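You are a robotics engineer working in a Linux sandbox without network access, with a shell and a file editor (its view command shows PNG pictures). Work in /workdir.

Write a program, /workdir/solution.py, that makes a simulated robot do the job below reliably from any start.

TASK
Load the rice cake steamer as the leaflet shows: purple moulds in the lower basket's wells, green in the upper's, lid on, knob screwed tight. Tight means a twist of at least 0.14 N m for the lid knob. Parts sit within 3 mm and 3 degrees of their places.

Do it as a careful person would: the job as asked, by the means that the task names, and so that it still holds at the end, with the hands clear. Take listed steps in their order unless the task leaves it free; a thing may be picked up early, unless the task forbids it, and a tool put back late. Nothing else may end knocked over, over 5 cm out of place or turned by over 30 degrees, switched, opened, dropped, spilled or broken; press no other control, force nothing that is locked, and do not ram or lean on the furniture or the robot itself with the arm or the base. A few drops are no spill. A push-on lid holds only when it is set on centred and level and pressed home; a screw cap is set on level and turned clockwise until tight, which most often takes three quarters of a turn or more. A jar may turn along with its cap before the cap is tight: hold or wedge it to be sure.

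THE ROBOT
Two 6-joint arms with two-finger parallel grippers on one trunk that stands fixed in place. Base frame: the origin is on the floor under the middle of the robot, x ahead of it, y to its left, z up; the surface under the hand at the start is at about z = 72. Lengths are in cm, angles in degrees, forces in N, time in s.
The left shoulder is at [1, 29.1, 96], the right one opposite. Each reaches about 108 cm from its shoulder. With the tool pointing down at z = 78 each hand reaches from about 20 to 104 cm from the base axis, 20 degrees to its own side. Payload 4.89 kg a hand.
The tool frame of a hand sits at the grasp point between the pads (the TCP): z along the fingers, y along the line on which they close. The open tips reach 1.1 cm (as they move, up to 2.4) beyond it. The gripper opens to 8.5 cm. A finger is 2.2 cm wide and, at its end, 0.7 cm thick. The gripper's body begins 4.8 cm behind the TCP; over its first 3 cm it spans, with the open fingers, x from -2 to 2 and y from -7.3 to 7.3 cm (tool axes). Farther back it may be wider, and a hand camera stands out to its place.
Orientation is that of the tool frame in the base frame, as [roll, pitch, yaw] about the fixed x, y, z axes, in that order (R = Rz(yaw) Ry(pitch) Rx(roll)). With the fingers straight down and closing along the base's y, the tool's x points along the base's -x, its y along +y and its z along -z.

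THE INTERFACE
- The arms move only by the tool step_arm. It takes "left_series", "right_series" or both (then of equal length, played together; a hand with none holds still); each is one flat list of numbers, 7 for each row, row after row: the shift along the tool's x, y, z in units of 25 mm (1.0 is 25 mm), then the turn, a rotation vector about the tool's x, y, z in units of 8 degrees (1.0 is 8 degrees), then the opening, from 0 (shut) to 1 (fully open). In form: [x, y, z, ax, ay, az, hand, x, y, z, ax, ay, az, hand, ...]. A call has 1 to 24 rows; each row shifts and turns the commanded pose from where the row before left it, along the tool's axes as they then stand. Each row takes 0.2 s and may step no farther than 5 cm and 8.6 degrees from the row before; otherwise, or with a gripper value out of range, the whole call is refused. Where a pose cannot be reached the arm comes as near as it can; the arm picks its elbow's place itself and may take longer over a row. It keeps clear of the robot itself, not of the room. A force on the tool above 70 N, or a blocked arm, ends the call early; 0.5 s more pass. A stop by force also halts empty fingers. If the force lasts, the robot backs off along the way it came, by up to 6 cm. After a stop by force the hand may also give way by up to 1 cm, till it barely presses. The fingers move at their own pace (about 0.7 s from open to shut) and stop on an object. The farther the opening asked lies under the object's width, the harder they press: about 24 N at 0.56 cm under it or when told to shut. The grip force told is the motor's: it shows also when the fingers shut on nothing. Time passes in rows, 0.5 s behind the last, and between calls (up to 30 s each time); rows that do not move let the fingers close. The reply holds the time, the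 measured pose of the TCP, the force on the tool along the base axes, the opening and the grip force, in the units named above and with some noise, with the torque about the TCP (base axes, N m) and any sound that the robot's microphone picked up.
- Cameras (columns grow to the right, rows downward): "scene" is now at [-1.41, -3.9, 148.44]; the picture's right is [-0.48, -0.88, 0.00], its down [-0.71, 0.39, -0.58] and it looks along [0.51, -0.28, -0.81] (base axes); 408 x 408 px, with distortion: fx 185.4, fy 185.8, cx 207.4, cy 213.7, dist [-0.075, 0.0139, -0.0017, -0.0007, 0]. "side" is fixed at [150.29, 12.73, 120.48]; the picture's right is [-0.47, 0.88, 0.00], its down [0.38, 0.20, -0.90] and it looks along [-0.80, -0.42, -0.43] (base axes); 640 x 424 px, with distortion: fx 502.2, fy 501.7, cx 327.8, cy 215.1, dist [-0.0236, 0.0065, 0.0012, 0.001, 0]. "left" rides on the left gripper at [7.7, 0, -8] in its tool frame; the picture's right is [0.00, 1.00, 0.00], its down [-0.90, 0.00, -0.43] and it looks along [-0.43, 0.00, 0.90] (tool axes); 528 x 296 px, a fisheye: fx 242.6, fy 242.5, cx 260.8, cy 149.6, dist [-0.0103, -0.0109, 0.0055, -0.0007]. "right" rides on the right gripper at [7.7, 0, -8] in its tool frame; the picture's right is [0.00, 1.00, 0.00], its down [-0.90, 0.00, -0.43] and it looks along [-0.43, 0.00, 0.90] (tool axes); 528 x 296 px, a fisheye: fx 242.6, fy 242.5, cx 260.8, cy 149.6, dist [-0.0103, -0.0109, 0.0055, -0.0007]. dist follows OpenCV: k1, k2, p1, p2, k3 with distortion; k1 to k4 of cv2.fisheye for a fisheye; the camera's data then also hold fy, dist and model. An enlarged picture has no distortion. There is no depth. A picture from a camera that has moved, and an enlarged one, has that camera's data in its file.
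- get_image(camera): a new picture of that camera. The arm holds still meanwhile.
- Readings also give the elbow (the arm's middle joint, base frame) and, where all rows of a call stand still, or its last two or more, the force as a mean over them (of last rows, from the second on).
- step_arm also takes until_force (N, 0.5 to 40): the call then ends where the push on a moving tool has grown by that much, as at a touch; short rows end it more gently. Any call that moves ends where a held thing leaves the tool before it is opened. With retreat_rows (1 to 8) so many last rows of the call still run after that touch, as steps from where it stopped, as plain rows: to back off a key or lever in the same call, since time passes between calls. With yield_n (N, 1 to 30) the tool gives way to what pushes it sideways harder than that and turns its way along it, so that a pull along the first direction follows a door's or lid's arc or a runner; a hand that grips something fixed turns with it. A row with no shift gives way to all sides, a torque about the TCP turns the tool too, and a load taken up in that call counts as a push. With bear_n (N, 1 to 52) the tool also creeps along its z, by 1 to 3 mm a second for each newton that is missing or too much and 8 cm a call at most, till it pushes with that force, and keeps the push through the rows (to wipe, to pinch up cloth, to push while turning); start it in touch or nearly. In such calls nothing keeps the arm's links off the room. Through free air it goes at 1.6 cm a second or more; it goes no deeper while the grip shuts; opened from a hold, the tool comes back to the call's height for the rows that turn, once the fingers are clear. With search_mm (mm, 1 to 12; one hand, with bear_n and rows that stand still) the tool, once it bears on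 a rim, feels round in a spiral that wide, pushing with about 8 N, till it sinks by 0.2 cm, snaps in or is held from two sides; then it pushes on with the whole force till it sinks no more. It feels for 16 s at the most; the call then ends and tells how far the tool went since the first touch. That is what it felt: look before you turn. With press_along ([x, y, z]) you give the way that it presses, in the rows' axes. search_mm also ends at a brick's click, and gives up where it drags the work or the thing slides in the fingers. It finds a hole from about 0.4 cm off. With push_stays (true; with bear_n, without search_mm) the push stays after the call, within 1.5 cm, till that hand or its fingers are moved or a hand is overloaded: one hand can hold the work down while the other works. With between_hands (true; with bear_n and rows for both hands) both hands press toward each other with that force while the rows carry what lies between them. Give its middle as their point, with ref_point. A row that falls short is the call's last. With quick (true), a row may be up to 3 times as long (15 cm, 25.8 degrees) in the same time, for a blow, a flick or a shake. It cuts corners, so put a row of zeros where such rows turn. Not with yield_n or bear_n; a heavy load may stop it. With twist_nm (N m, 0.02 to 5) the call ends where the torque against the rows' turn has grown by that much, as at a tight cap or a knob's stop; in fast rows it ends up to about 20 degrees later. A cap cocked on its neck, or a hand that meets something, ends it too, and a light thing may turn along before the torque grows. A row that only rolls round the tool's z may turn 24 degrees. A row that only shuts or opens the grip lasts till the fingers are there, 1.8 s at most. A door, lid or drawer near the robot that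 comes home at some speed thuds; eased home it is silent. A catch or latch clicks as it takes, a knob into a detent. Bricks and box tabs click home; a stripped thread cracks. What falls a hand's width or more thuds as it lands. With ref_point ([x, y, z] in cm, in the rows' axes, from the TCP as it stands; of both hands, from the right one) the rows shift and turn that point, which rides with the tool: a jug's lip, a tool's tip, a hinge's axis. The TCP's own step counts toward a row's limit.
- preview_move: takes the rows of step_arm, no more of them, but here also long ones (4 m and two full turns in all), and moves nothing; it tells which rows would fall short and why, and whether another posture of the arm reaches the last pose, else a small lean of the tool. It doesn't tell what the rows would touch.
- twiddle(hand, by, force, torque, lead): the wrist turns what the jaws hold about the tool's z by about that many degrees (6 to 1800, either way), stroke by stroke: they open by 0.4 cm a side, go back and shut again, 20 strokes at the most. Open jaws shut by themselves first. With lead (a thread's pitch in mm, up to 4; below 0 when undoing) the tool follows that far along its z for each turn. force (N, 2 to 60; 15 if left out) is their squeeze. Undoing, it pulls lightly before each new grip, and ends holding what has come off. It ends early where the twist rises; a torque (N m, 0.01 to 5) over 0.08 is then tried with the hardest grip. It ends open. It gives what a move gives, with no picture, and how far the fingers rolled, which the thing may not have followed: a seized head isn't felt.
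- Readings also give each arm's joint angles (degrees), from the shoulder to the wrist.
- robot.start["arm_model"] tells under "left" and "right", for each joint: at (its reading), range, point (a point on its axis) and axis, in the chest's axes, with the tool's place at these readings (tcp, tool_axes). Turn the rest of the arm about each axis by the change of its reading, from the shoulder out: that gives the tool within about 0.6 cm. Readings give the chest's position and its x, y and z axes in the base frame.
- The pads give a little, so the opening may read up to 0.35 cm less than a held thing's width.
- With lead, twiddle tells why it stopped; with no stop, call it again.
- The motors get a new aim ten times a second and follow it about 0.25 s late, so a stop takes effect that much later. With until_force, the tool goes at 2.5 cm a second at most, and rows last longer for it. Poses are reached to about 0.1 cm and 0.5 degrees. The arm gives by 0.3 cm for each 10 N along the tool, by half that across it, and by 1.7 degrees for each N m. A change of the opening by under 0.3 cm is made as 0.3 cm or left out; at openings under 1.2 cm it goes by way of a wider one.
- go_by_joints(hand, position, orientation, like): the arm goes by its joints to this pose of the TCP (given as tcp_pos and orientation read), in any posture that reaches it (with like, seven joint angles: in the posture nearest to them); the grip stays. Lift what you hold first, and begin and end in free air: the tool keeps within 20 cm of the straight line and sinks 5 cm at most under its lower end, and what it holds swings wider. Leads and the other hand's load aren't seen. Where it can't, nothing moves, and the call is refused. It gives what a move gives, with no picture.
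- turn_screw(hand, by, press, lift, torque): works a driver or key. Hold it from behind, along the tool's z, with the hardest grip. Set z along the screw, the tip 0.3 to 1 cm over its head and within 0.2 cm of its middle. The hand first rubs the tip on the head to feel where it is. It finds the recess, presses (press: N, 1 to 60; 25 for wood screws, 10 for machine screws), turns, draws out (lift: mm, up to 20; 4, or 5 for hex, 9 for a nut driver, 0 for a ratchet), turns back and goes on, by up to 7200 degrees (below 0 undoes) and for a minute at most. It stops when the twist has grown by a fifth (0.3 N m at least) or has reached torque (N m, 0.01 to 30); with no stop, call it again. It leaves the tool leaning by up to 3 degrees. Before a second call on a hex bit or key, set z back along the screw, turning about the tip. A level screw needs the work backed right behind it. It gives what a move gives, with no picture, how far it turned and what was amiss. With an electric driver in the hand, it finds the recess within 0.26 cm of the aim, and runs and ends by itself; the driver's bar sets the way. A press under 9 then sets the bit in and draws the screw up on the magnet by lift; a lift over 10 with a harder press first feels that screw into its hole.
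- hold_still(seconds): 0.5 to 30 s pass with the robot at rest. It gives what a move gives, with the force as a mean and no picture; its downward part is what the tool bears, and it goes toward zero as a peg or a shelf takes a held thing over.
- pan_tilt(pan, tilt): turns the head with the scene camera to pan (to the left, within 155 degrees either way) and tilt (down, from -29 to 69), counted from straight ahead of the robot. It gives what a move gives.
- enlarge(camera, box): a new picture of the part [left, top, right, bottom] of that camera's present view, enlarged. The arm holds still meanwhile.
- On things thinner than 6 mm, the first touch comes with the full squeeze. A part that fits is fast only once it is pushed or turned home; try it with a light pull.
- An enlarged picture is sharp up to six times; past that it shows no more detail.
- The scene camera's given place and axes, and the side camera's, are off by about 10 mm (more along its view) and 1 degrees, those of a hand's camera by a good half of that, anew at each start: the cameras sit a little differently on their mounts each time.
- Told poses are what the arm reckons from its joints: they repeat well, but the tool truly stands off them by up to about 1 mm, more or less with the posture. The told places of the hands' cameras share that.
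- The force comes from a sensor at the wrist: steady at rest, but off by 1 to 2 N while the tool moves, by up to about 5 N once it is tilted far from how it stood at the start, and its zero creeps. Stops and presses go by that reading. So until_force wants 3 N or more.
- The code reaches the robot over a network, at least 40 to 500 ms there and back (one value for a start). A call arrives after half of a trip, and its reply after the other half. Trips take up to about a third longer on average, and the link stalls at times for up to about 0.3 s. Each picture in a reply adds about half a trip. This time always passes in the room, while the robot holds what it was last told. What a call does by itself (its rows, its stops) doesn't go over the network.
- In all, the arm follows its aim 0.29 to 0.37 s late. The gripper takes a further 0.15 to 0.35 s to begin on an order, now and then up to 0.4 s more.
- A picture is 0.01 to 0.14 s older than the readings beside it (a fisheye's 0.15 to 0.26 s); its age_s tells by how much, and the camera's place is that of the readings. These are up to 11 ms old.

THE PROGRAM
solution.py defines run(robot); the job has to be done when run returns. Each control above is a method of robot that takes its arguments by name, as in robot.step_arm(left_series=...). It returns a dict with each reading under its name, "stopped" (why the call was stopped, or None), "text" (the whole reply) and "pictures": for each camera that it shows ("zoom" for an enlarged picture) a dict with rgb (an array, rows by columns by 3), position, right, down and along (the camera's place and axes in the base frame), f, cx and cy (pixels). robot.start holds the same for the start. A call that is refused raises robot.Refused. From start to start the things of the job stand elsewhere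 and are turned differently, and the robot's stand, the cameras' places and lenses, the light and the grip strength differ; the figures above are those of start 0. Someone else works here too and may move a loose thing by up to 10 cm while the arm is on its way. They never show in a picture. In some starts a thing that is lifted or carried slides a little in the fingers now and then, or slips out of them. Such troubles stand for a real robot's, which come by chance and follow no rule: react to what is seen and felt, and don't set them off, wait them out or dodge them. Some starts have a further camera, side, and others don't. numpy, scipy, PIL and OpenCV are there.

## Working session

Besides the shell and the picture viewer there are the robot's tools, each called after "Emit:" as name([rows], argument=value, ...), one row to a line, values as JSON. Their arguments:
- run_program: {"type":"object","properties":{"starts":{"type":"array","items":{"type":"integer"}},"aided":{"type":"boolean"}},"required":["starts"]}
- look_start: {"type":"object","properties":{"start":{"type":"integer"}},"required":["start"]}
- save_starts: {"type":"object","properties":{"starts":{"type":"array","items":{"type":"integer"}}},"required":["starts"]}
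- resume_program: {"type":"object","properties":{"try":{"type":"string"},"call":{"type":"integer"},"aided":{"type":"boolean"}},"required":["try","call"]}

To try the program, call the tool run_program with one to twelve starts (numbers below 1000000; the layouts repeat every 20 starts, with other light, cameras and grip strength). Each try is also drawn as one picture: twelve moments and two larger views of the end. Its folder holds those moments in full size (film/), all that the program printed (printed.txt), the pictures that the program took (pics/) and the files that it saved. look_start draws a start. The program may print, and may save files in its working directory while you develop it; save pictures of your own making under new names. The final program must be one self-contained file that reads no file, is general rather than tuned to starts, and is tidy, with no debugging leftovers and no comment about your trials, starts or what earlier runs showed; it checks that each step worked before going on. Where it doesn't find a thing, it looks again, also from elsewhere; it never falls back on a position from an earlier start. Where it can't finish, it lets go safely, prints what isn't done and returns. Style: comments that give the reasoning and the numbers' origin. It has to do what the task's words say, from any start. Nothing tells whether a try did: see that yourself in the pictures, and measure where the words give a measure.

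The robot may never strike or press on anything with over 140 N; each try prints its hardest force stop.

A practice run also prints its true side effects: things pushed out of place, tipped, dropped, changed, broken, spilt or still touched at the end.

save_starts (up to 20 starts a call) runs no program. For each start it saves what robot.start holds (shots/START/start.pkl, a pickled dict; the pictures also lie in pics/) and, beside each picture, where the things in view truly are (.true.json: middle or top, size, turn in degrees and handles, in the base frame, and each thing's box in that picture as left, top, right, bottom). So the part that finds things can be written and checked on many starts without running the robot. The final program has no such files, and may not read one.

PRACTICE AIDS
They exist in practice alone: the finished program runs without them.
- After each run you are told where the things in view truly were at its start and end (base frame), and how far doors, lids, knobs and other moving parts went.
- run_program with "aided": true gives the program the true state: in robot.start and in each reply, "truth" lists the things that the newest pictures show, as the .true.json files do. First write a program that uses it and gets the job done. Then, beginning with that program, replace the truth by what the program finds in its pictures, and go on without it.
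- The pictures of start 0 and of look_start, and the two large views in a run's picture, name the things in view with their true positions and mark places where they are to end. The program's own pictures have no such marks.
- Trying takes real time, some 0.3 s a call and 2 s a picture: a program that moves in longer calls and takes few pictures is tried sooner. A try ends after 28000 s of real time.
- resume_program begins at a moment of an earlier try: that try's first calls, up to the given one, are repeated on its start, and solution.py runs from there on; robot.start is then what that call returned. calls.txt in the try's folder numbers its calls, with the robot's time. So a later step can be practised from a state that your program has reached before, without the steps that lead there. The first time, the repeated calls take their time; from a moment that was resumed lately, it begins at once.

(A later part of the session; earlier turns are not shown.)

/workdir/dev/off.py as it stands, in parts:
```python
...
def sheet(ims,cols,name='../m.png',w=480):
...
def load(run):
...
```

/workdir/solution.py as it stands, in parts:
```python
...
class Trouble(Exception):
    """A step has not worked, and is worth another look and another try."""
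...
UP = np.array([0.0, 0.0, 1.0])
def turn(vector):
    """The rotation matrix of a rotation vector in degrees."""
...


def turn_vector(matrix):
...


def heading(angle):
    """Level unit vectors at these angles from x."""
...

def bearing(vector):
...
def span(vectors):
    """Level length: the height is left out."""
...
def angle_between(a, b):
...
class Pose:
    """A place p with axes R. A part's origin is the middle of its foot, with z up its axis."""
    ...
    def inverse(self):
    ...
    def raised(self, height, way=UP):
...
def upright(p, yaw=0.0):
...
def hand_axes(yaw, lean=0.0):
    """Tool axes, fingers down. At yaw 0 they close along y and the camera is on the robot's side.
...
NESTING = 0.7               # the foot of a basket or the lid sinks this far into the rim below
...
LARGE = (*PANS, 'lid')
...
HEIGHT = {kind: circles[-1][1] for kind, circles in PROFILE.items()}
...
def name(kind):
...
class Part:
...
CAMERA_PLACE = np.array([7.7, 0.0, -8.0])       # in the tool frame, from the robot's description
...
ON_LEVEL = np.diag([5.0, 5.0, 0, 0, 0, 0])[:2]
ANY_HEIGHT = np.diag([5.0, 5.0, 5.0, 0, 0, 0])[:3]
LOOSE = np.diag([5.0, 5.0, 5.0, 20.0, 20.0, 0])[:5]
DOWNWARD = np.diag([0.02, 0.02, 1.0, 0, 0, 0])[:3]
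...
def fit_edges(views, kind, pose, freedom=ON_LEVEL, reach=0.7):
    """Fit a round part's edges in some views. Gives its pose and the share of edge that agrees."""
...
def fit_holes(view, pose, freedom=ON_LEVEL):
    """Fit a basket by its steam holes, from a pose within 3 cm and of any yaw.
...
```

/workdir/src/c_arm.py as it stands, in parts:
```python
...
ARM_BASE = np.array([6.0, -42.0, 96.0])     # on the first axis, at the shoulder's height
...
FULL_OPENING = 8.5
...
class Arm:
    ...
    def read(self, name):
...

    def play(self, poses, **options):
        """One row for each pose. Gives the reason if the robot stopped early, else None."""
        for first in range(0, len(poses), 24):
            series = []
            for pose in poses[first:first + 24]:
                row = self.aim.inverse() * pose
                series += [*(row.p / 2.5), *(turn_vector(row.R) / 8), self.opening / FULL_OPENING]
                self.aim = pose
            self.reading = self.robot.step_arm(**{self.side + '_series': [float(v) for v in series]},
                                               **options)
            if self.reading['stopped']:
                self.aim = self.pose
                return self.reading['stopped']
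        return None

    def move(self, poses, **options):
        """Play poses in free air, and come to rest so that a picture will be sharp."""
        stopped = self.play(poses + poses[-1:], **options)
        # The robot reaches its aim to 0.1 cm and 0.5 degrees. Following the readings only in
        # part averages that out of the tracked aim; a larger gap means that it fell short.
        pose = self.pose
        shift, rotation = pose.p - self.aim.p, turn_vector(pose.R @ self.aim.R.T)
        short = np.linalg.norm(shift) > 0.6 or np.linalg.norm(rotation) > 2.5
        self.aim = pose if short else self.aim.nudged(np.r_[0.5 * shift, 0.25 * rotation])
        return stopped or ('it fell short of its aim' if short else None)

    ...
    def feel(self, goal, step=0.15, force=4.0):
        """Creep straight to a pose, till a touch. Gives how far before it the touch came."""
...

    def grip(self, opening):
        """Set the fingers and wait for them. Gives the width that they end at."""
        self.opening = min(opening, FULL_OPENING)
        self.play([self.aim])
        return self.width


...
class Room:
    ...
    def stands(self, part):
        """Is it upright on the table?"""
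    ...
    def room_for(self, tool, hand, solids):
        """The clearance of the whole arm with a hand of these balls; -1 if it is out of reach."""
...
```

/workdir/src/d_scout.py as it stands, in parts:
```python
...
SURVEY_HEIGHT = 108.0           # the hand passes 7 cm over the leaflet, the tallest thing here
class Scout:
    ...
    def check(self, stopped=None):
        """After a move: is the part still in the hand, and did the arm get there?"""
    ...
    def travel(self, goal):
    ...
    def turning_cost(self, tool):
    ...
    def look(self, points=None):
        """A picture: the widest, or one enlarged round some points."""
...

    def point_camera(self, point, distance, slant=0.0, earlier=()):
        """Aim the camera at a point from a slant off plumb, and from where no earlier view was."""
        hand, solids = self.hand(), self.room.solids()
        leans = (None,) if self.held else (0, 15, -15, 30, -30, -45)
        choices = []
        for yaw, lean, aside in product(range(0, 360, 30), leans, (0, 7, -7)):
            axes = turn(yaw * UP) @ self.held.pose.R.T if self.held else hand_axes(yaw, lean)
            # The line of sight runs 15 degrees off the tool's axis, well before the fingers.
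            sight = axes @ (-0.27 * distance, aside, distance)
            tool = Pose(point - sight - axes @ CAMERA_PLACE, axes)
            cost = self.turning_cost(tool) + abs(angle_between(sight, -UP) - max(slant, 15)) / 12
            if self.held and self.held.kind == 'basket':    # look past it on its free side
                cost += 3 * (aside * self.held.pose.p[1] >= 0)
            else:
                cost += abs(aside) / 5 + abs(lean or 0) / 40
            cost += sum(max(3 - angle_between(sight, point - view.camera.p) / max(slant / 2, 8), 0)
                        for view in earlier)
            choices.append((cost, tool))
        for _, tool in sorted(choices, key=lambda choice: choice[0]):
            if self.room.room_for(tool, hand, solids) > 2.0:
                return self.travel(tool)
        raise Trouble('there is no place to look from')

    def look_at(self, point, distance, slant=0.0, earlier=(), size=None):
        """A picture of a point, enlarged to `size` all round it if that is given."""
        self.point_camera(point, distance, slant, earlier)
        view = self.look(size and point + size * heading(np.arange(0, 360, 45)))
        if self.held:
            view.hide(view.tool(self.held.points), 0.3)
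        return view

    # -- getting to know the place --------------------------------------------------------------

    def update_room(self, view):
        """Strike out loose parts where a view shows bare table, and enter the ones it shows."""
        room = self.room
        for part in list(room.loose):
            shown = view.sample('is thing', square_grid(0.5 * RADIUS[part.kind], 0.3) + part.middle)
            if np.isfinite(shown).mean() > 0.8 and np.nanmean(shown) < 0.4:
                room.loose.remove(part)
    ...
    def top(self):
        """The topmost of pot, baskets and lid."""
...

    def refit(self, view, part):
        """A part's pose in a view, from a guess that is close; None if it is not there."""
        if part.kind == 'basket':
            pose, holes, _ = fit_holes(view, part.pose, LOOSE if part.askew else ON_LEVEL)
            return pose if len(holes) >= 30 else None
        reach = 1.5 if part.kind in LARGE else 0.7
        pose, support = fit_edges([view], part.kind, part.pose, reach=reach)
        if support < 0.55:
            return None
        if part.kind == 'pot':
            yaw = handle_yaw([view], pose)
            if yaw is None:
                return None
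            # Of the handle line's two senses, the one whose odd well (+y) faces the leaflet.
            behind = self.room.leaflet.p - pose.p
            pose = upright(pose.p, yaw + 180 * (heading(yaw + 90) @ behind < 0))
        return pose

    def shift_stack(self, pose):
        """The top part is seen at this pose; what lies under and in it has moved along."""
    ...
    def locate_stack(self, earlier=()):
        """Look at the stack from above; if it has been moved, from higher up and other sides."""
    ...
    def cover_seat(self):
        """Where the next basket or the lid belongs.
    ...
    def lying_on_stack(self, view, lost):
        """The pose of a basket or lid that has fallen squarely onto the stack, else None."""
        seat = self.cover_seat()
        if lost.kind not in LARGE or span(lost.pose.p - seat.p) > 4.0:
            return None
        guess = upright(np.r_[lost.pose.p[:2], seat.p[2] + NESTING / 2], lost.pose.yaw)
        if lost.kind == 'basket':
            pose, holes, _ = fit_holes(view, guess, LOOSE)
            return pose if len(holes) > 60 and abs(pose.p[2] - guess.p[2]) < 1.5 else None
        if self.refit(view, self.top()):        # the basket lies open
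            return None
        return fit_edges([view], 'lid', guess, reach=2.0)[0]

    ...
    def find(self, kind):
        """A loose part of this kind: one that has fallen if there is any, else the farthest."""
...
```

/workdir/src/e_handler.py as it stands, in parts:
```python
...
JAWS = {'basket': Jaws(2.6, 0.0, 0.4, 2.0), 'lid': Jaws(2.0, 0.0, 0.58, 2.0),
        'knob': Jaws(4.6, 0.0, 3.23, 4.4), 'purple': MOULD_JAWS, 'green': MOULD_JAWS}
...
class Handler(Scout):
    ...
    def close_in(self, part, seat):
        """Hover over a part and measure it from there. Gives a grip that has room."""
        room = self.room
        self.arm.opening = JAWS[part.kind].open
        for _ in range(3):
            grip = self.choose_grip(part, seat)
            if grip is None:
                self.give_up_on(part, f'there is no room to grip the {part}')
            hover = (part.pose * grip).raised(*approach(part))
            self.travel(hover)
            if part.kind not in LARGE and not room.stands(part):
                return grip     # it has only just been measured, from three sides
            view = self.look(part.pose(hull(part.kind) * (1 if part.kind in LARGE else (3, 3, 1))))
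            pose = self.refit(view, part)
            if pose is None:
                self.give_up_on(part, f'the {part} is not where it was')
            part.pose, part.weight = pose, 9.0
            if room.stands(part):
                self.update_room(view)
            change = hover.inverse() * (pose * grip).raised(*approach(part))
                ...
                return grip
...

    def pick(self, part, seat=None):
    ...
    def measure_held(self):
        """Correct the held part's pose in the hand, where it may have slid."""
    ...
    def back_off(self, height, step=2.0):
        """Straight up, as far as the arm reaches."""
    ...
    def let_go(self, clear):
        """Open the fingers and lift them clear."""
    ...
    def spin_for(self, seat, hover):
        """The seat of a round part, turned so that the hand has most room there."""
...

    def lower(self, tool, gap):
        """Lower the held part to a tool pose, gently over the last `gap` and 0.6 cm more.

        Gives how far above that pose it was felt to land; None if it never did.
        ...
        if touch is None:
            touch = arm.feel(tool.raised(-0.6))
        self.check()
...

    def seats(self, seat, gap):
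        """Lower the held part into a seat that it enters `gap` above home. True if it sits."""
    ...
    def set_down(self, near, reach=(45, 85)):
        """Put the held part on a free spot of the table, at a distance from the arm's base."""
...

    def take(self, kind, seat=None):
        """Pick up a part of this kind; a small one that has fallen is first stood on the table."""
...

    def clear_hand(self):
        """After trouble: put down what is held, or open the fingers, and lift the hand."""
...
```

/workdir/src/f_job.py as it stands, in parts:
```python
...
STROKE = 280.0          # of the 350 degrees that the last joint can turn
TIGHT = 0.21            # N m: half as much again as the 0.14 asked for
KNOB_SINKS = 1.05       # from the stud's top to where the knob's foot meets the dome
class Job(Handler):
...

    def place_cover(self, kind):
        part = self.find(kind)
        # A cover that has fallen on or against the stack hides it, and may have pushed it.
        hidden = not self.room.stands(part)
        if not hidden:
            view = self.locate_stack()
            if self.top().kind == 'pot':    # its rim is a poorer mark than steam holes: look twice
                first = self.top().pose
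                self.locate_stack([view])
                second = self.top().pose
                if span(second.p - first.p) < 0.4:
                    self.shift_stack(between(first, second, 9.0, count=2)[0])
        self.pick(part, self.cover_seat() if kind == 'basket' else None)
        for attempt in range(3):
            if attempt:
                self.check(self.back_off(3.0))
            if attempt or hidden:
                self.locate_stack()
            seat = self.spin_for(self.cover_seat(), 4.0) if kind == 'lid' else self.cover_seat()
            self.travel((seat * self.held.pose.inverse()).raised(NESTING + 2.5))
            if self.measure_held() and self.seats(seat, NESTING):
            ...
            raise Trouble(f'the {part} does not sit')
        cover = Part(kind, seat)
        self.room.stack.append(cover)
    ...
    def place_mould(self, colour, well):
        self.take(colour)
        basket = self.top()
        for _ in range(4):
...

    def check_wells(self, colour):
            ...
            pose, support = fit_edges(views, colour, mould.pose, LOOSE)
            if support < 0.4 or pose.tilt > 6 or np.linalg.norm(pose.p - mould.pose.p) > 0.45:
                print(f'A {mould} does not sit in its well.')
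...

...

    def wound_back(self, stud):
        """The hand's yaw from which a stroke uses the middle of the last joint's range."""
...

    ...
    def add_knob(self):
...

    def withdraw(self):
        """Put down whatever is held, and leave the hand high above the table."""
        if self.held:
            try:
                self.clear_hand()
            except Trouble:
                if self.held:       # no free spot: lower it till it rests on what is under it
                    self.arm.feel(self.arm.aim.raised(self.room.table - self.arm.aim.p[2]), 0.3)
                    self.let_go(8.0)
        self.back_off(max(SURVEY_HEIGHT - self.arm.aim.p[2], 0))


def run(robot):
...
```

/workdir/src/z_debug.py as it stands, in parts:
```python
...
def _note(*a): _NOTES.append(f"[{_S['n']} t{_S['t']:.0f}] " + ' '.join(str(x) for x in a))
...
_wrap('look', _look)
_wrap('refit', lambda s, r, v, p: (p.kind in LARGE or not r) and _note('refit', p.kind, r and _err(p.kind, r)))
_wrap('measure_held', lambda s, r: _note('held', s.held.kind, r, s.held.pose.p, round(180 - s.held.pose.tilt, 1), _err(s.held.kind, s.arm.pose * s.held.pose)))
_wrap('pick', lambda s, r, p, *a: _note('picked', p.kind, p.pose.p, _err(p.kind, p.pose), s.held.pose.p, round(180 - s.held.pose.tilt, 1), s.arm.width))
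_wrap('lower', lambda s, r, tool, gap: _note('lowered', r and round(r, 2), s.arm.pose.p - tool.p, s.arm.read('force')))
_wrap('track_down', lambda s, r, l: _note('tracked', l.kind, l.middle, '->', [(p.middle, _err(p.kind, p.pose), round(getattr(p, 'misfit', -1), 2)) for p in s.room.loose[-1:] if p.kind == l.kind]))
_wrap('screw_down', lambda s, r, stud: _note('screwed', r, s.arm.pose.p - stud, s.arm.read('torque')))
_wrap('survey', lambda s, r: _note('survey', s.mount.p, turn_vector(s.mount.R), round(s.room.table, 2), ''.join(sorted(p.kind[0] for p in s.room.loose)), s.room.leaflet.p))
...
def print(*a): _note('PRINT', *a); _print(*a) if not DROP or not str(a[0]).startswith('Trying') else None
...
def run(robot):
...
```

```bash
cd /workdir && grep -n -i "knob" runs/019_start*/notes.txt | cut -c1-190 | head -40; grep -n "def add_knob" -A62 src_v1/*job*.py | cut -c1-130 | cut -d- -f3- | head -90
```

```text
runs/019_start0/notes.txt:64:[220 t402] picked knob [ 43.66 -52.94  72.02] err [ 0.06  0.06 -0.03] tilt 0.0/0 [0.06 0.   3.65] 0.1 3.28
runs/019_start0/notes.txt:65:[223 t411] held knob True [0.17 0.03 3.59] 1.3 err [0.07 0.03 0.01] tilt 1.2/0
runs/019_start0/notes.txt:66:[225 t414] PRINT knob touch 0.8781040552067907
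runs/019_start0/notes.txt:67:[227 t422] PRINT knob first None 0.6815483322945397 [0.05 0.09 0.03] [0.6 1.3 6.5]
runs/019_start1/notes.txt:72:[248 t460] picked knob [ 37.26 -15.14  72.05] err [-0.04  0.06 -0.  ] tilt 0.0/0 [-0.05  0.    3.63] 0.1 3.29
runs/019_start1/notes.txt:73:[251 t469] held knob True [ 0.01 -0.01  3.61] 1.1 err [0.09 0.01 0.13] tilt 1.3/0
runs/019_start1/notes.txt:74:[253 t473] PRINT knob touch 0.81984945426548
runs/019_start1/notes.txt:75:[255 t482] PRINT knob first None 0.7101611957494072 [0.01 0.1  0.04] [-0.3 -0.3  6.6]
runs/019_start10/notes.txt:66:[221 t400] picked knob [ 30.94 -45.06  72.07] err [0.14 0.14 0.02] tilt 0.0/0 [0.54 0.   3.56] 12.0 3.28
runs/019_start10/notes.txt:67:[224 t410] held knob True [ 0.62 -0.03  3.43] 11.5 err [ 0.21 -0.08  0.18] tilt 0.6/0
runs/019_start10/notes.txt:68:[226 t413] PRINT knob touch 1.0896116617202551
runs/019_start10/notes.txt:69:[228 t422] PRINT knob first None 0.5808904869906684 [0.01 0.06 0.06] [1.7 0.7 8.3]
runs/019_start2/notes.txt:32:[115 t225] PRINT Stopped: no free way for the arm. Not done: the upper basket, the green moulds, the lid, the knob.
runs/019_start3/notes.txt:68:[232 t448] PRINT Trying again: the fingers missed the knob
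runs/019_start3/notes.txt:70:[239 t459] PRINT Trying again: the knob is not where it was
runs/019_start3/notes.txt:72:[249 t477] picked knob [ 38.09 -18.95  71.97] err [-0.01  0.05 -0.08] tilt 0.0/0 [-0.08  0.    3.64] 0.1 3.24
runs/019_start3/notes.txt:74:[250 t480] PRINT Trying again: the knob slipped from the fingers
runs/019_start3/notes.txt:75:[250 t480] PRINT Stopped: held. Not done: the knob.
runs/019_start4/notes.txt:64:[217 t432] picked knob [ 28.93 -23.86  72.06] err [ 0.03 -0.06  0.01] tilt 0.0/0 [0.32 0.   3.62] 5.9 3.19
runs/019_start4/notes.txt:65:[220 t443] held knob True [0.49 0.04 3.52] 8.2 err [ 0.07 -0.16  0.15] tilt 2.3/0
runs/019_start4/notes.txt:66:[222 t447] PRINT knob touch 0.9222338541622719
runs/019_start4/notes.txt:67:[224 t456] PRINT knob first None 0.6575545063320902 [-0.08 -0.05  0.02] [ 1.1 -2.8  8.5]
runs/019_start7/notes.txt:66:[223 t427] picked knob [ 29.88 -34.34  72.06] err [-0.02  0.06  0.01] tilt 0.0/0 [0.52 0.   3.6 ] 12.0 3.28
runs/019_start7/notes.txt:67:[226 t437] held knob True [0.65 0.02 3.46] 12.1 err [ 0.1  -0.14  0.23] tilt 0.1/0
runs/019_start7/notes.txt:68:[228 t440] PRINT knob touch 1.1185729313167627
runs/019_start7/notes.txt:69:[230 t450] PRINT knob first None 0.6115870185264924 [-0.08 -0.01  0.07] [ 0.9 -0.7  5.8]
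runs/019_start9/notes.txt:71:[237 t495] picked knob [ 31.01 -34.05  71.99] err [ 0.01 -0.05 -0.06] tilt 0.0/0 [0.55 0.   3.54] 11.9 3.2
runs/019_start9/notes.txt:72:[240 t505] held knob True [ 0.7  -0.    3.39] 11.8 err [ 0.2  -0.2   0.05] tilt 0.1/0
runs/019_start9/notes.txt:73:[242 t510] PRINT knob touch 1.0243366080482872
runs/019_start9/notes.txt:74:[244 t521] PRINT knob first None 0.6356542730610073 [-0.05 -0.14  0.01] [2.6 0.5 7. ]
547:    def add_knob(self):










 stud, arm.read('torque'), arm.read('force'), arm.re





 stud, arm.read('torque'), arm.read('force'), arm.read('gripper_width'))
```

View /workdir/runs/020_start3/film.png

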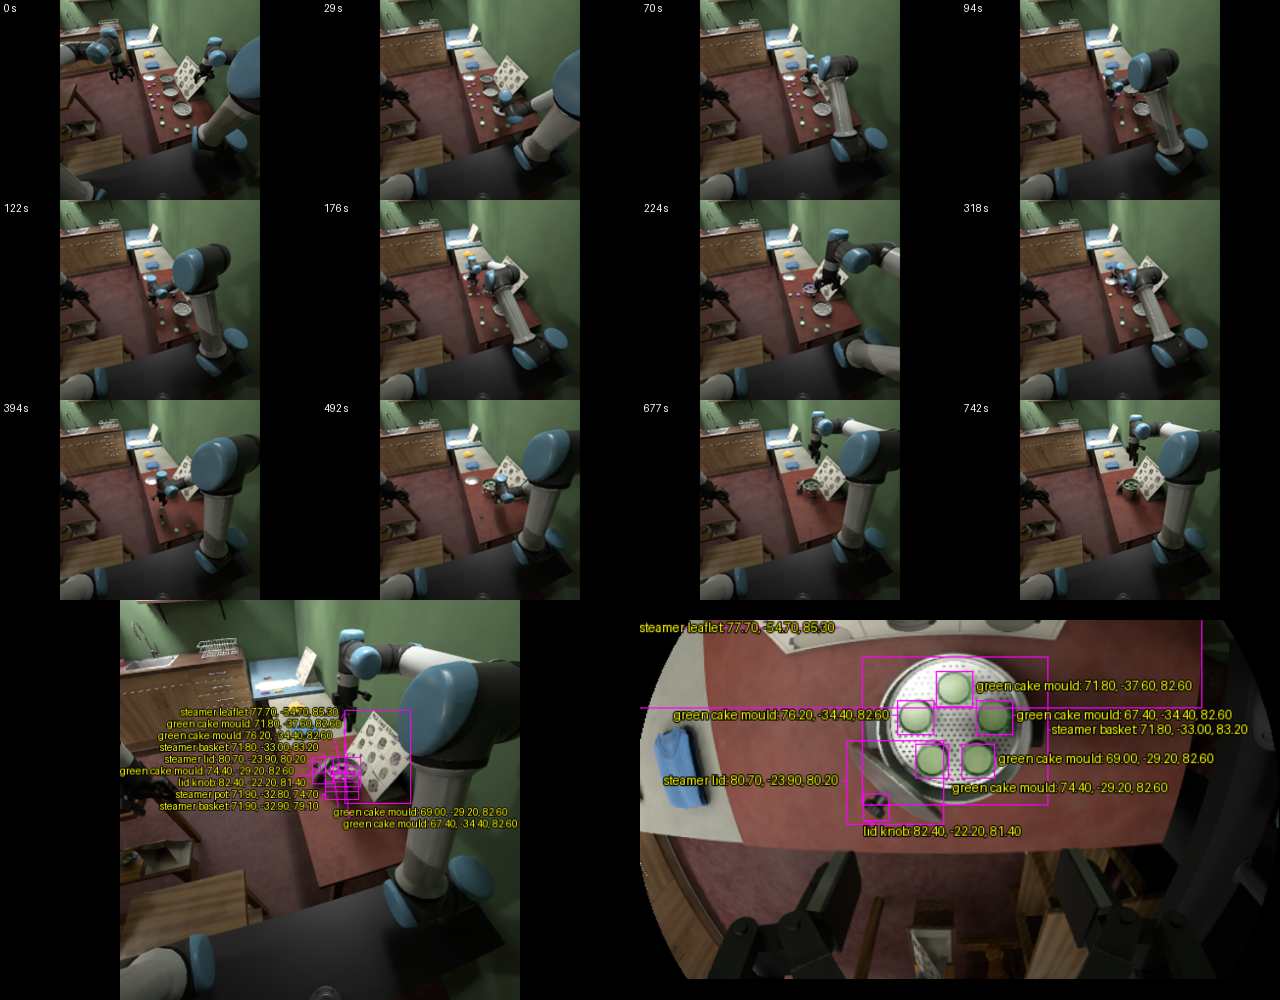

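```bash
cd /workdir && grep -h -A58 "def add_knob" src_v1/*.py | cut -c1-170; sed -n 325,333p runs/020_start3/calls.txt; ls runs/020_start3 runs/020_start3/film; cd dev; python3 - <<'E'
from off import *
L=load('020_start3')
for l in L:
    if 315<=l['n']<=336:
        print(l['n'],l['tag'],l['p'],[(t['name'],t['centre'],t['foot_top_z'],t['tilt'],t['yaw']) for t in l['truth'] if t['name'] in('lid knob','steamer lid')])
E
```

```text
    def add_knob(self):
        arm = self.arm
        stud = self.persist(self.start_knob)
        for stroke in range(9):
            arm.grip(JAWS['knob'].release)
            arm.move([arm.aim])
            grip = Pose(stud + 2.7 * UP, hand_axes(self.stroke_start(stud)))
            arm.move(between(arm.aim, grip, 1.0, long_way=True))
            arm.grip(0)
            poses = [arm.aim * upright((0, 0, 0), angle) for angle in np.arange(14, STROKE + 1, 14)]
            stopped = arm.play(poses, bear_n=8, twist_nm=0.1)
            print('stroke', stroke, stopped and stopped[:40], arm.pose.p - stud, arm.read('torque'), arm.read('force'), arm.read('joint angles')[-1])
            if stopped:
                break
        for k in range(12):
            poses = [arm.aim * Pose((0, 0, 0), turn(4 * UP))] * 3
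            arm.play(poses, bear_n=10)
            print('tight', arm.pose.p - stud, arm.read('torque'), arm.read('force'), arm.read('gripper_width'))
            if abs(arm.read('torque')[2]) > 0.24:
                break
        arm.grip(4.6)
        arm.aim = arm.pose
        self.back_off(12.0)

    def do(self):
        self.park_left_arm()
        self.survey()
        for colour in COLOURS:
            if self.top().kind == 'basket':
                self.persist(self.fetch_lid)
            self.persist(self.add_cover, 'basket')
            self.todo.pop(0)
            self.fill(colour)
            self.todo.pop(0)
        self.persist(self.add_cover, 'lid')
        self.todo.pop(0)
        self.add_knob()
        self.todo.pop(0)


SURVEY_HEIGHT = 108.0       # the hand passes 7 cm over the leaflet, the tallest thing here


def run(robot):
    job = Job(robot)
    try:
        job.do()
        print('The steamer is loaded and closed.')
    except (Trouble, robot.Refused) as trouble:
        print(f'Stopped: {trouble}. Not done: {", ".join(job.todo)}.')
325 594.7 s step_arm
326 595.9 s step_arm
327 596.1 s enlarge
328 597.3 s step_arm
329 598.3 s step_arm
330 601.2 s step_arm
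331 602.8 s step_arm
332 606.2 s step_arm
333 608.5 s step_arm
runs/020_start3:
calls.txt
film
film.png
log.pkl
notes.txt
pics
printed.txt
solution.py

runs/020_start3/film:
00_0s.png
01_29s.png
02_70s.png
03_94s.png
04_122s.png
05_176s.png
06_224s.png
07_318s.png
08_394s.png
09_492s.png
10_677s.png
11_742s.png
315 persist/place_cover [ 73.15 -34.72 100.81] [('steamer lid', [72.1, -32.8, 86.8], [84.9, 88.8], 0, 170.0), ('lid knob', [45.8, -14.9, 73.4], [72.0, 74.7], 0, -131.0)]
317 start_knob/locate_stack [ 72.93 -34.31  99.62] [('steamer lid', [72.1, -32.8, 86.8], [84.9, 88.8], 0, 170.0), ('lid knob', [45.8, -14.9, 73.4], [72.0, 74.7], 0, -131.0)]
319 pick/close_in [ 45.84 -15.01  83.64] [('steamer lid', [72.1, -32.8, 86.8], [84.9, 88.8], 0, 170.0), ('lid knob', [45.8, -14.9, 73.4], [72.0, 74.7], 0, -131.0)]
327 start_knob/measure_held [ 72.06 -32.79  93.87] [('steamer lid', [72.1, -32.8, 86.8], [84.9, 88.8], 0, 170.0), ('lid knob', [72.1, -32.8, 91.6], [90.3, 93.0], 0, 65.0)]
336 find/track_down [ 83.71 -22.12 100.93] [('steamer lid', [80.7, -23.9, 80.2], [68.5, 91.9], 64, 157.0), ('lid knob', [82.4, -22.2, 81.4], [78.8, 83.9], 64, 89.0)]
```

```bash
cd /workdir && grep -h -A34 "def start_knob" src_v1/*.py | cut -c1-170; grep -h "PRINT" runs/019_start0/notes.txt runs/019_start7/notes.txt | cut -c1-170
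```

```text
    def start_knob(self):
        """Set the knob on the stud and give it its first stroke."""
        arm = self.arm
        self.locate_stack()
        self.pick(self.find('knob'))
        stud = self.top().pose(HEIGHT['lid'] * UP)
        wound_back = hand_axes(self.stroke_start(stud))

        def seat():
            spin = bearing(wound_back[:, 1]) - bearing(self.held.pose.R.T[:, 1])
            return upright(stud, spin)

        self.travel((seat() * self.held.pose.inverse()).raised(1.5))
        self.measure_held(self.look((arm.pose * self.held.pose)(self.held.hull())))
        tool = seat() * self.held.pose.inverse()
        self.check(arm.straight(tool.raised(0.5), 1.0))
        touch = arm.feel_down(tool.raised(-1.0))
        self.check()
        print('knob touch', touch)
        down = tuple(float(v) for v in -UP @ arm.aim.R)
        on_axis = Pose(stud).inverse() * arm.aim
        poses = [upright(stud, -angle) * on_axis for angle in np.arange(8, STROKE + 1, 8)]
        stopped = arm.play(poses, bear_n=8, twist_nm=0.1, press_along=down)
        depth = stud[2] - (arm.pose * self.held.pose).p[2]
        print('knob first', stopped, depth, arm.read('torque'), arm.read('force'))
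        self.held = None
        return stud

    def stroke_start(self, stud):
        return bearing(stud - ARM_BASE) - 12 + STROKE / 2

    def add_knob(self):
        arm = self.arm
        stud = self.persist(self.start_knob)
        for stroke in range(9):
[225 t414] PRINT knob touch 0.8781040552067907
[227 t422] PRINT knob first None 0.6815483322945397 [0.05 0.09 0.03] [0.6 1.3 6.5]
[233 t442] PRINT stroke 0 None [-0.    0.05  2.11] [-0.07  0.16  0.03] [0.8 2.5 8. ] 140.3
[239 t461] PRINT stroke 1 None [0.02 0.02 2.05] [0.02 0.17 0.02] [-1.9 -0.5  7.7] 140.4
[245 t480] PRINT stroke 2 None [-0.04 -0.01  1.98] [0.   0.15 0.03] [-2.2  0.   8.4] 140.1
[251 t500] PRINT stroke 3 None [-0.04 -0.03  2.2 ] [-0.07  0.2   0.02] [-1.4  0.7  7.4] 140.5
[257 t515] PRINT stroke 4 stopped in row 5 (right hand): the torqu [-0.01  0.03  2.11] [-0.11  0.08 -0.02] [0.6 0.4 0.5] -103.0
[258 t516] PRINT tight [0.02 0.03 2.11] [0.   0.2  0.24] [-1.4 -0.5 10.1] 3.28
[259 t517] PRINT tight [0.02 0.04 2.11] [-0.06  0.21  0.23] [-1.2  0.  10.5] 3.28
[260 t519] PRINT tight [0.07 0.07 2.08] [-0.07  0.08  0.25] [ 0.3  0.1 10.3] 3.23
[262 t522] PRINT The steamer is loaded and closed.
[228 t440] PRINT knob touch 1.1185729313167627
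[230 t450] PRINT knob first None 0.6115870185264924 [-0.08 -0.01  0.07] [ 0.9 -0.7  5.8]
[236 t469] PRINT stroke 0 None [0.02 0.02 2.18] [ 0.01 -0.03  0.03] [-2.  -0.3  6.7] 140.4
[242 t488] PRINT stroke 1 None [0.06 0.02 2.05] [-0.18 -0.2   0.03] [-3.3  0.6  8.1] 140.1
[248 t510] PRINT stroke 2 None [0.06 0.04 1.92] [-0.13 -0.17  0.02] [ 0.  -0.1  8. ] 140.5
[254 t529] PRINT stroke 3 None [0.06 0.04 2.18] [-0.04  0.01  0.02] [-1.9  0.6  8.3] 140.0
[260 t544] PRINT stroke 4 stopped in row 7 (right hand): the torqu [0.12 0.08 2.09] [ 0.04 -0.21 -0.02] [-0.8 -0.4  0.6] -68.7
[261 t545] PRINT tight [0.17 0.09 2.08] [-0.04 -0.05  0.22] [-1.5 -0.1 10.6] 3.2
[262 t547] PRINT tight [0.17 0.09 2.06] [ 0.05 -0.04  0.24] [ 0.  -1.3 10.2] 3.2
[263 t548] PRINT tight [0.17 0.11 2.05] [-0.04 -0.15  0.3 ] [-0.3 -0.4 10. ] 3.16
[265 t552] PRINT The steamer is loaded and closed.
```

```bash
cd /workdir && python3 - <<'E'
import re
def sub(f,a,b):
    s=open(f).read(); assert s.count(a)==1,(f,a[:50],s.count(a)); open(f,'w').write(s.replace(a,b))
def between(f,a,b,new):
    s=open(f).read(); i=s.index(a); j=s.index(b,i); open(f,'w').write(s[:i]+new+s[j:])

# arm
between('src/c_arm.py','    def play(self, poses','    def move(self, poses','''    def play(self, poses, **options):
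        """One row for each pose. Gives the reason if the robot stopped early, else None."""
        for first in range(0, len(poses), 24):
            rows = poses[first:first + 24]
            series = []
            for before, pose in zip([self.aim] + rows, rows):
                row = before.inverse() * pose
                series += [*(row.p / 2.5), *(turn_vector(row.R) / 8), self.opening / FULL_OPENING]
            options[self.side + '_series'] = [float(value) for value in series]
            try:
                self.reading = self.robot.step_arm(**options)
            except self.robot.Refused as refusal:
                raise Trouble(f'a move was refused ({refusal})') from refusal
            self.aim = rows[-1]
            if self.reading['stopped']:
                break
        if self.reading['stopped'] or 'bear_n' in options:     # the robot has moved the aim itself
            self.aim = self.pose
        return self.reading['stopped']

''')
sub('src/c_arm.py','''    def grip(self, opening):''','''    def roll(self, angle, step, **options):
        """Turn the hand about its own axis; with the fingers down, that is clockwise."""
        angles = np.linspace(0, angle, round(angle / step) + 1)[1:]
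        return self.play([self.aim * upright((0, 0, 0), a) for a in angles], **options)

    def grip(self, opening):''')

# scout
between('src/d_scout.py','    def point_camera(','    # -- getting to know','''    def point_camera(self, point, distance, slant=0.0, earlier=()):
        """Aim the camera at a point from a slant off plumb, and from where no earlier view was."""
        hand, solids = self.hand(), self.room.solids()
        choices = []
        for yaw, lean in product(range(0, 360, 30), (0,) if self.held else LOOKING_LEANS):
            # A held part is kept upright.
            axes = turn(yaw * UP) @ self.held.pose.R.T if self.held else hand_axes(yaw, lean)
            # The line of sight runs 15 degrees off the tool's axis, well before the fingers.
            for aside in (0, 7, -7):
                sight = axes @ (-0.27 * distance, aside, distance)
                tool = Pose(point - sight - axes @ CAMERA_PLACE, axes)
                cost = self.turning_cost(tool) + abs(aside) / 5 + abs(lean) / 40
                cost += abs(angle_between(sight, -UP) - max(slant, 15)) / 12
                for view in earlier:
                    apart = angle_between(sight, point - view.camera.p)
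                    cost += max(3 - apart / max(slant / 2, 8), 0)
                choices.append((cost, tool))
        for _, tool in sorted(choices, key=lambda choice: choice[0]):
            if self.room.room_for(tool, hand, solids) > 2.0:
                return self.travel(tool)
        raise Trouble('there is no place to look from')

    def look_at(self, point, distance, slant=0.0, earlier=(), size=None):
        """A picture of a point, enlarged to `size` all round it if that is given."""
        self.point_camera(point, distance, slant, earlier)
        return self.look(size and point + size * heading(np.arange(0, 360, 45)))

''')
sub('src/d_scout.py','SURVEY_HEIGHT = 108.0 ','LOOKING_LEANS = (0, 15, -15, 30, -30, -45)\nSURVEY_HEIGHT = 108.0 ')
between('src/d_scout.py','    def refit(self','        if support < 0.55:','''    def refit(self, view, part, freedom=ON_LEVEL):
        """A part's pose in a view, from a guess that is close; None if it is not there."""
        if part.kind == 'basket':
            pose, holes, _ = fit_holes(view, part.pose, freedom)
            return pose if len(holes) >= 30 else None
        reach = 1.5 if part.kind in LARGE else 0.7
        pose, support = fit_edges([view], part.kind, part.pose, freedom, reach)
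''')
sub('src/d_scout.py',"return fit_edges([view], 'lid', guess, reach=2.0)[0]","return fit_edges([view], 'lid', guess, ANY_HEIGHT, 2.0)[0]")

# handler
sub('src/e_handler.py','''            pose = self.refit(view, part)
            if pose is None:
                self.give_up''','''            freedom = LOOSE if part.askew else ON_LEVEL if room.stands(part) else ANY_HEIGHT
            pose = self.refit(view, part, freedom)
            if pose is None:
                self.give_up''')
between('src/e_handler.py','    def take(self','    def clear_hand','''    def find_upright(self, kind):
        """A part that is ready to be picked up. One that has fallen is first stood on the table,
        unless it is a basket or the lid that lies nearly level."""
        for _ in range(4):
            part = self.find(kind)
            if self.room.stands(part) or (kind in LARGE and part.pose.tilt < 5):
                return part
            self.pick(part)
            self.set_down(part.middle)
        raise Trouble(f'the {name(kind)} could not be stood up')

''')

# job
between('src/f_job.py','    def place_cover(','        cover = Part(kind, seat)','''    def place_cover(self, kind):
        part = self.find_upright(kind)
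        if self.room.stands(part):      # else it has fallen onto the stack, and hides it
            view = self.locate_stack()
            if self.top().kind == 'pot':    # its rim is a poorer mark than steam holes: look twice
                first = self.top().pose
                self.locate_stack([view])
                second = self.top().pose
                if span(second.p - first.p) < 0.4:
                    self.shift_stack(between(first, second, 9.0, count=2)[0])
        self.pick(part, self.cover_seat() if kind == 'basket' else None)
        seat = self.spin_for(self.cover_seat(), 4.0) if kind == 'lid' else self.cover_seat()
        self.travel((seat * self.held.pose.inverse()).raised(NESTING + 2.5))
        for _ in range(2):      # it may slide between the look and the landing
            if self.measure_held() and self.seats(seat, NESTING):
                break
            self.check(self.back_off(3.0))
        else:
            raise Trouble(f'the {part} does not sit')
''')
sub('src/f_job.py',"        self.take(colour)\n","        self.pick(self.find_upright(colour))\n")
between('src/f_job.py','    def wound_back(','    def add_knob(','''    def stud(self):
        """The tip of the lid's stud."""
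        return self.top().pose(HEIGHT['lid'] * UP)

    def wound_back(self):
        """The hand's axes from which a stroke uses the middle of the last joint's range."""
        # The wrist hangs beside the arm's plane, which puts that middle 12 degrees to the right.
        return hand_axes(bearing(self.stud() - ARM_BASE) - 12 + STROKE / 2)

    def start_knob(self):
        """Set the knob on the stud and give it its first stroke."""
        arm, knob = self.arm, self.find_upright('knob')
        self.locate_stack()
        self.pick(knob)
        stud = self.stud()
        seat = upright(stud, bearing(self.wound_back()[:, 1]) - bearing(self.held.pose.R[1]))
        self.travel((seat * self.held.pose.inverse()).raised(1.5))
        if not self.measure_held():
            raise Trouble('the knob was not seen in the hand')
        # It lands on the stud's tip or, with the tip in its bore, on the thread 0.7 cm lower.
        if self.lower(seat * self.held.pose.inverse(), 0.3, KNOB_SINKS) is None:
            raise Trouble('the stud was not felt under the knob')
        # The thread may catch from here on, and the knob must not be lifted: the lid would follow.
        self.held = None
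        self.room.stack.append(Part('knob', Pose(stud - KNOB_SINKS * UP)))
        # The hand may lean, so it goes round the stud and presses straight down.
        on_stud = Pose(stud).inverse() * arm.aim
        poses = [upright(stud, -angle) * on_stud for angle in np.arange(8, STROKE + 1, 8)]
        down = [float(value) for value in -UP @ arm.aim.R]
        arm.play(poses, bear_n=8, twist_nm=0.1, press_along=down)
        arm.grip(JAWS['knob'].open)
        self.check(self.back_off(4.0))

    def screw_down(self):
        """Turn the knob till it is tight; gives the twist. Pressing keeps the lid from turning."""
        arm, jaws = self.arm, JAWS['knob']
        grip = Pose(self.stud() + 2.5 * UP, self.wound_back())      # the pads are on its head
        arm.opening = jaws.open
        self.travel(grip.raised(4.0))
        blocked = arm.feel(grip, 0.5, 6.0) is not None
        for _ in range(9):      # four turns take it home, that is five strokes
            if blocked or abs(arm.grip(0.0) - jaws.held) > 0.3:
                self.lost.append(self.room.stack.pop())
                raise Trouble('the knob has not stayed on the stud')
            zero = arm.read('torque')[2]
            if arm.roll(STROKE, 14, bear_n=8, twist_nm=0.1):
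                break
            arm.grip(jaws.release)
            self.check(arm.move(between(arm.aim, grip, 1.0, long_way=True)))
        # The last degrees go in small steps, with the twist read at rest.
        for _ in range(8):
            arm.play([arm.aim * upright((0, 0, 0), 4)] * 3, bear_n=10)
            twist = abs(arm.read('torque')[2] - zero)
            if twist > TIGHT:
                return twist
        raise Trouble('the knob does not get tight')

    def fit_knob(self):
        if self.room.stack[-1].kind == 'knob':      # an earlier try has got it onto the stud
            self.locate_stack()
        else:
            self.start_knob()
        twist = self.screw_down()
        self.clear_hand()
        # A knob that has jammed on the thread is tight as well, but stands up to 0.4 cm higher.
        self.locate_stack()
        knob = self.room.stack[-1]
        view = self.look_at(knob.middle, 16, 45, size=3.0)
        pose, support = fit_edges([view], 'knob', knob.pose, DOWNWARD)
        _note('knobfit', pose.p - knob.pose.p, support)
        if support < 0.4 or pose.p[2] - knob.pose.p[2] > 0.3:
            raise Trouble('the knob is not down on the lid')
        print(f'The knob is tight at {twist:.2f} N m.')

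''')
between('src/f_job.py','    def withdraw(','def run(robot)','''    def withdraw(self):
        """Put down or let go of whatever is held, and leave the hand high above the table."""
        try:
            self.clear_hand()
        except Trouble:
            if self.held:       # no free spot: lower it till it rests on what is under it
                self.arm.feel(self.arm.aim.raised(self.room.table - self.arm.aim.p[2]), 0.3)
                self.let_go(8.0)
        self.back_off(max(SURVEY_HEIGHT - self.arm.aim.p[2], 0))


''')
sub('src/f_job.py',"            if support < 0.4 or pose.tilt > 6","            _note('well', pose.p - mould.pose.p, round(pose.tilt, 1), round(support, 2))\n            if support < 0.4 or pose.tilt > 6")
sub('src/e_handler.py','''    def lower(self, tool, gap):
        """Lower the held part to a tool pose, gently over the last `gap` and 0.6 cm more.
''','''    def lower(self, tool, gap, beyond=0.6):
        """Lower the held part to a tool pose, gently over the last `gap` and a little beyond.
''')
sub('src/e_handler.py',"touch = arm.feel(tool.raised(-0.6))","touch = arm.feel(tool.raised(-beyond))")
sub('src/z_debug.py',"lambda s, r, tool, gap:","lambda s, r, tool, *a:")
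sub('src/z_debug.py',"lambda s, r, stud: _note('screwed', r, s.arm.pose.p - stud,","lambda s, r: _note('screwed', r, s.arm.pose.p - s.stud(),")
sub('src/z_debug.py',"lambda s, r, v, p: (p.kind","lambda s, r, v, p, *a: (p.kind")
E
dev/build.sh; python3 -m pyflakes solution.py 2>&1 | head
```

```text
1849 ../solution.py
python3.13: No module named pyflakes
```

```bash
cd /workdir/dev && python3 - <<'E'
from off import *
L=load('020_start7')
ims=[]
for l in L:
    if l['n'] in (278,280,294,306): ims.append(cv2.imread(l['file'])[:,:,::-1])
sheet(ims,4,w=420)
E
```

```text
(no output)
```

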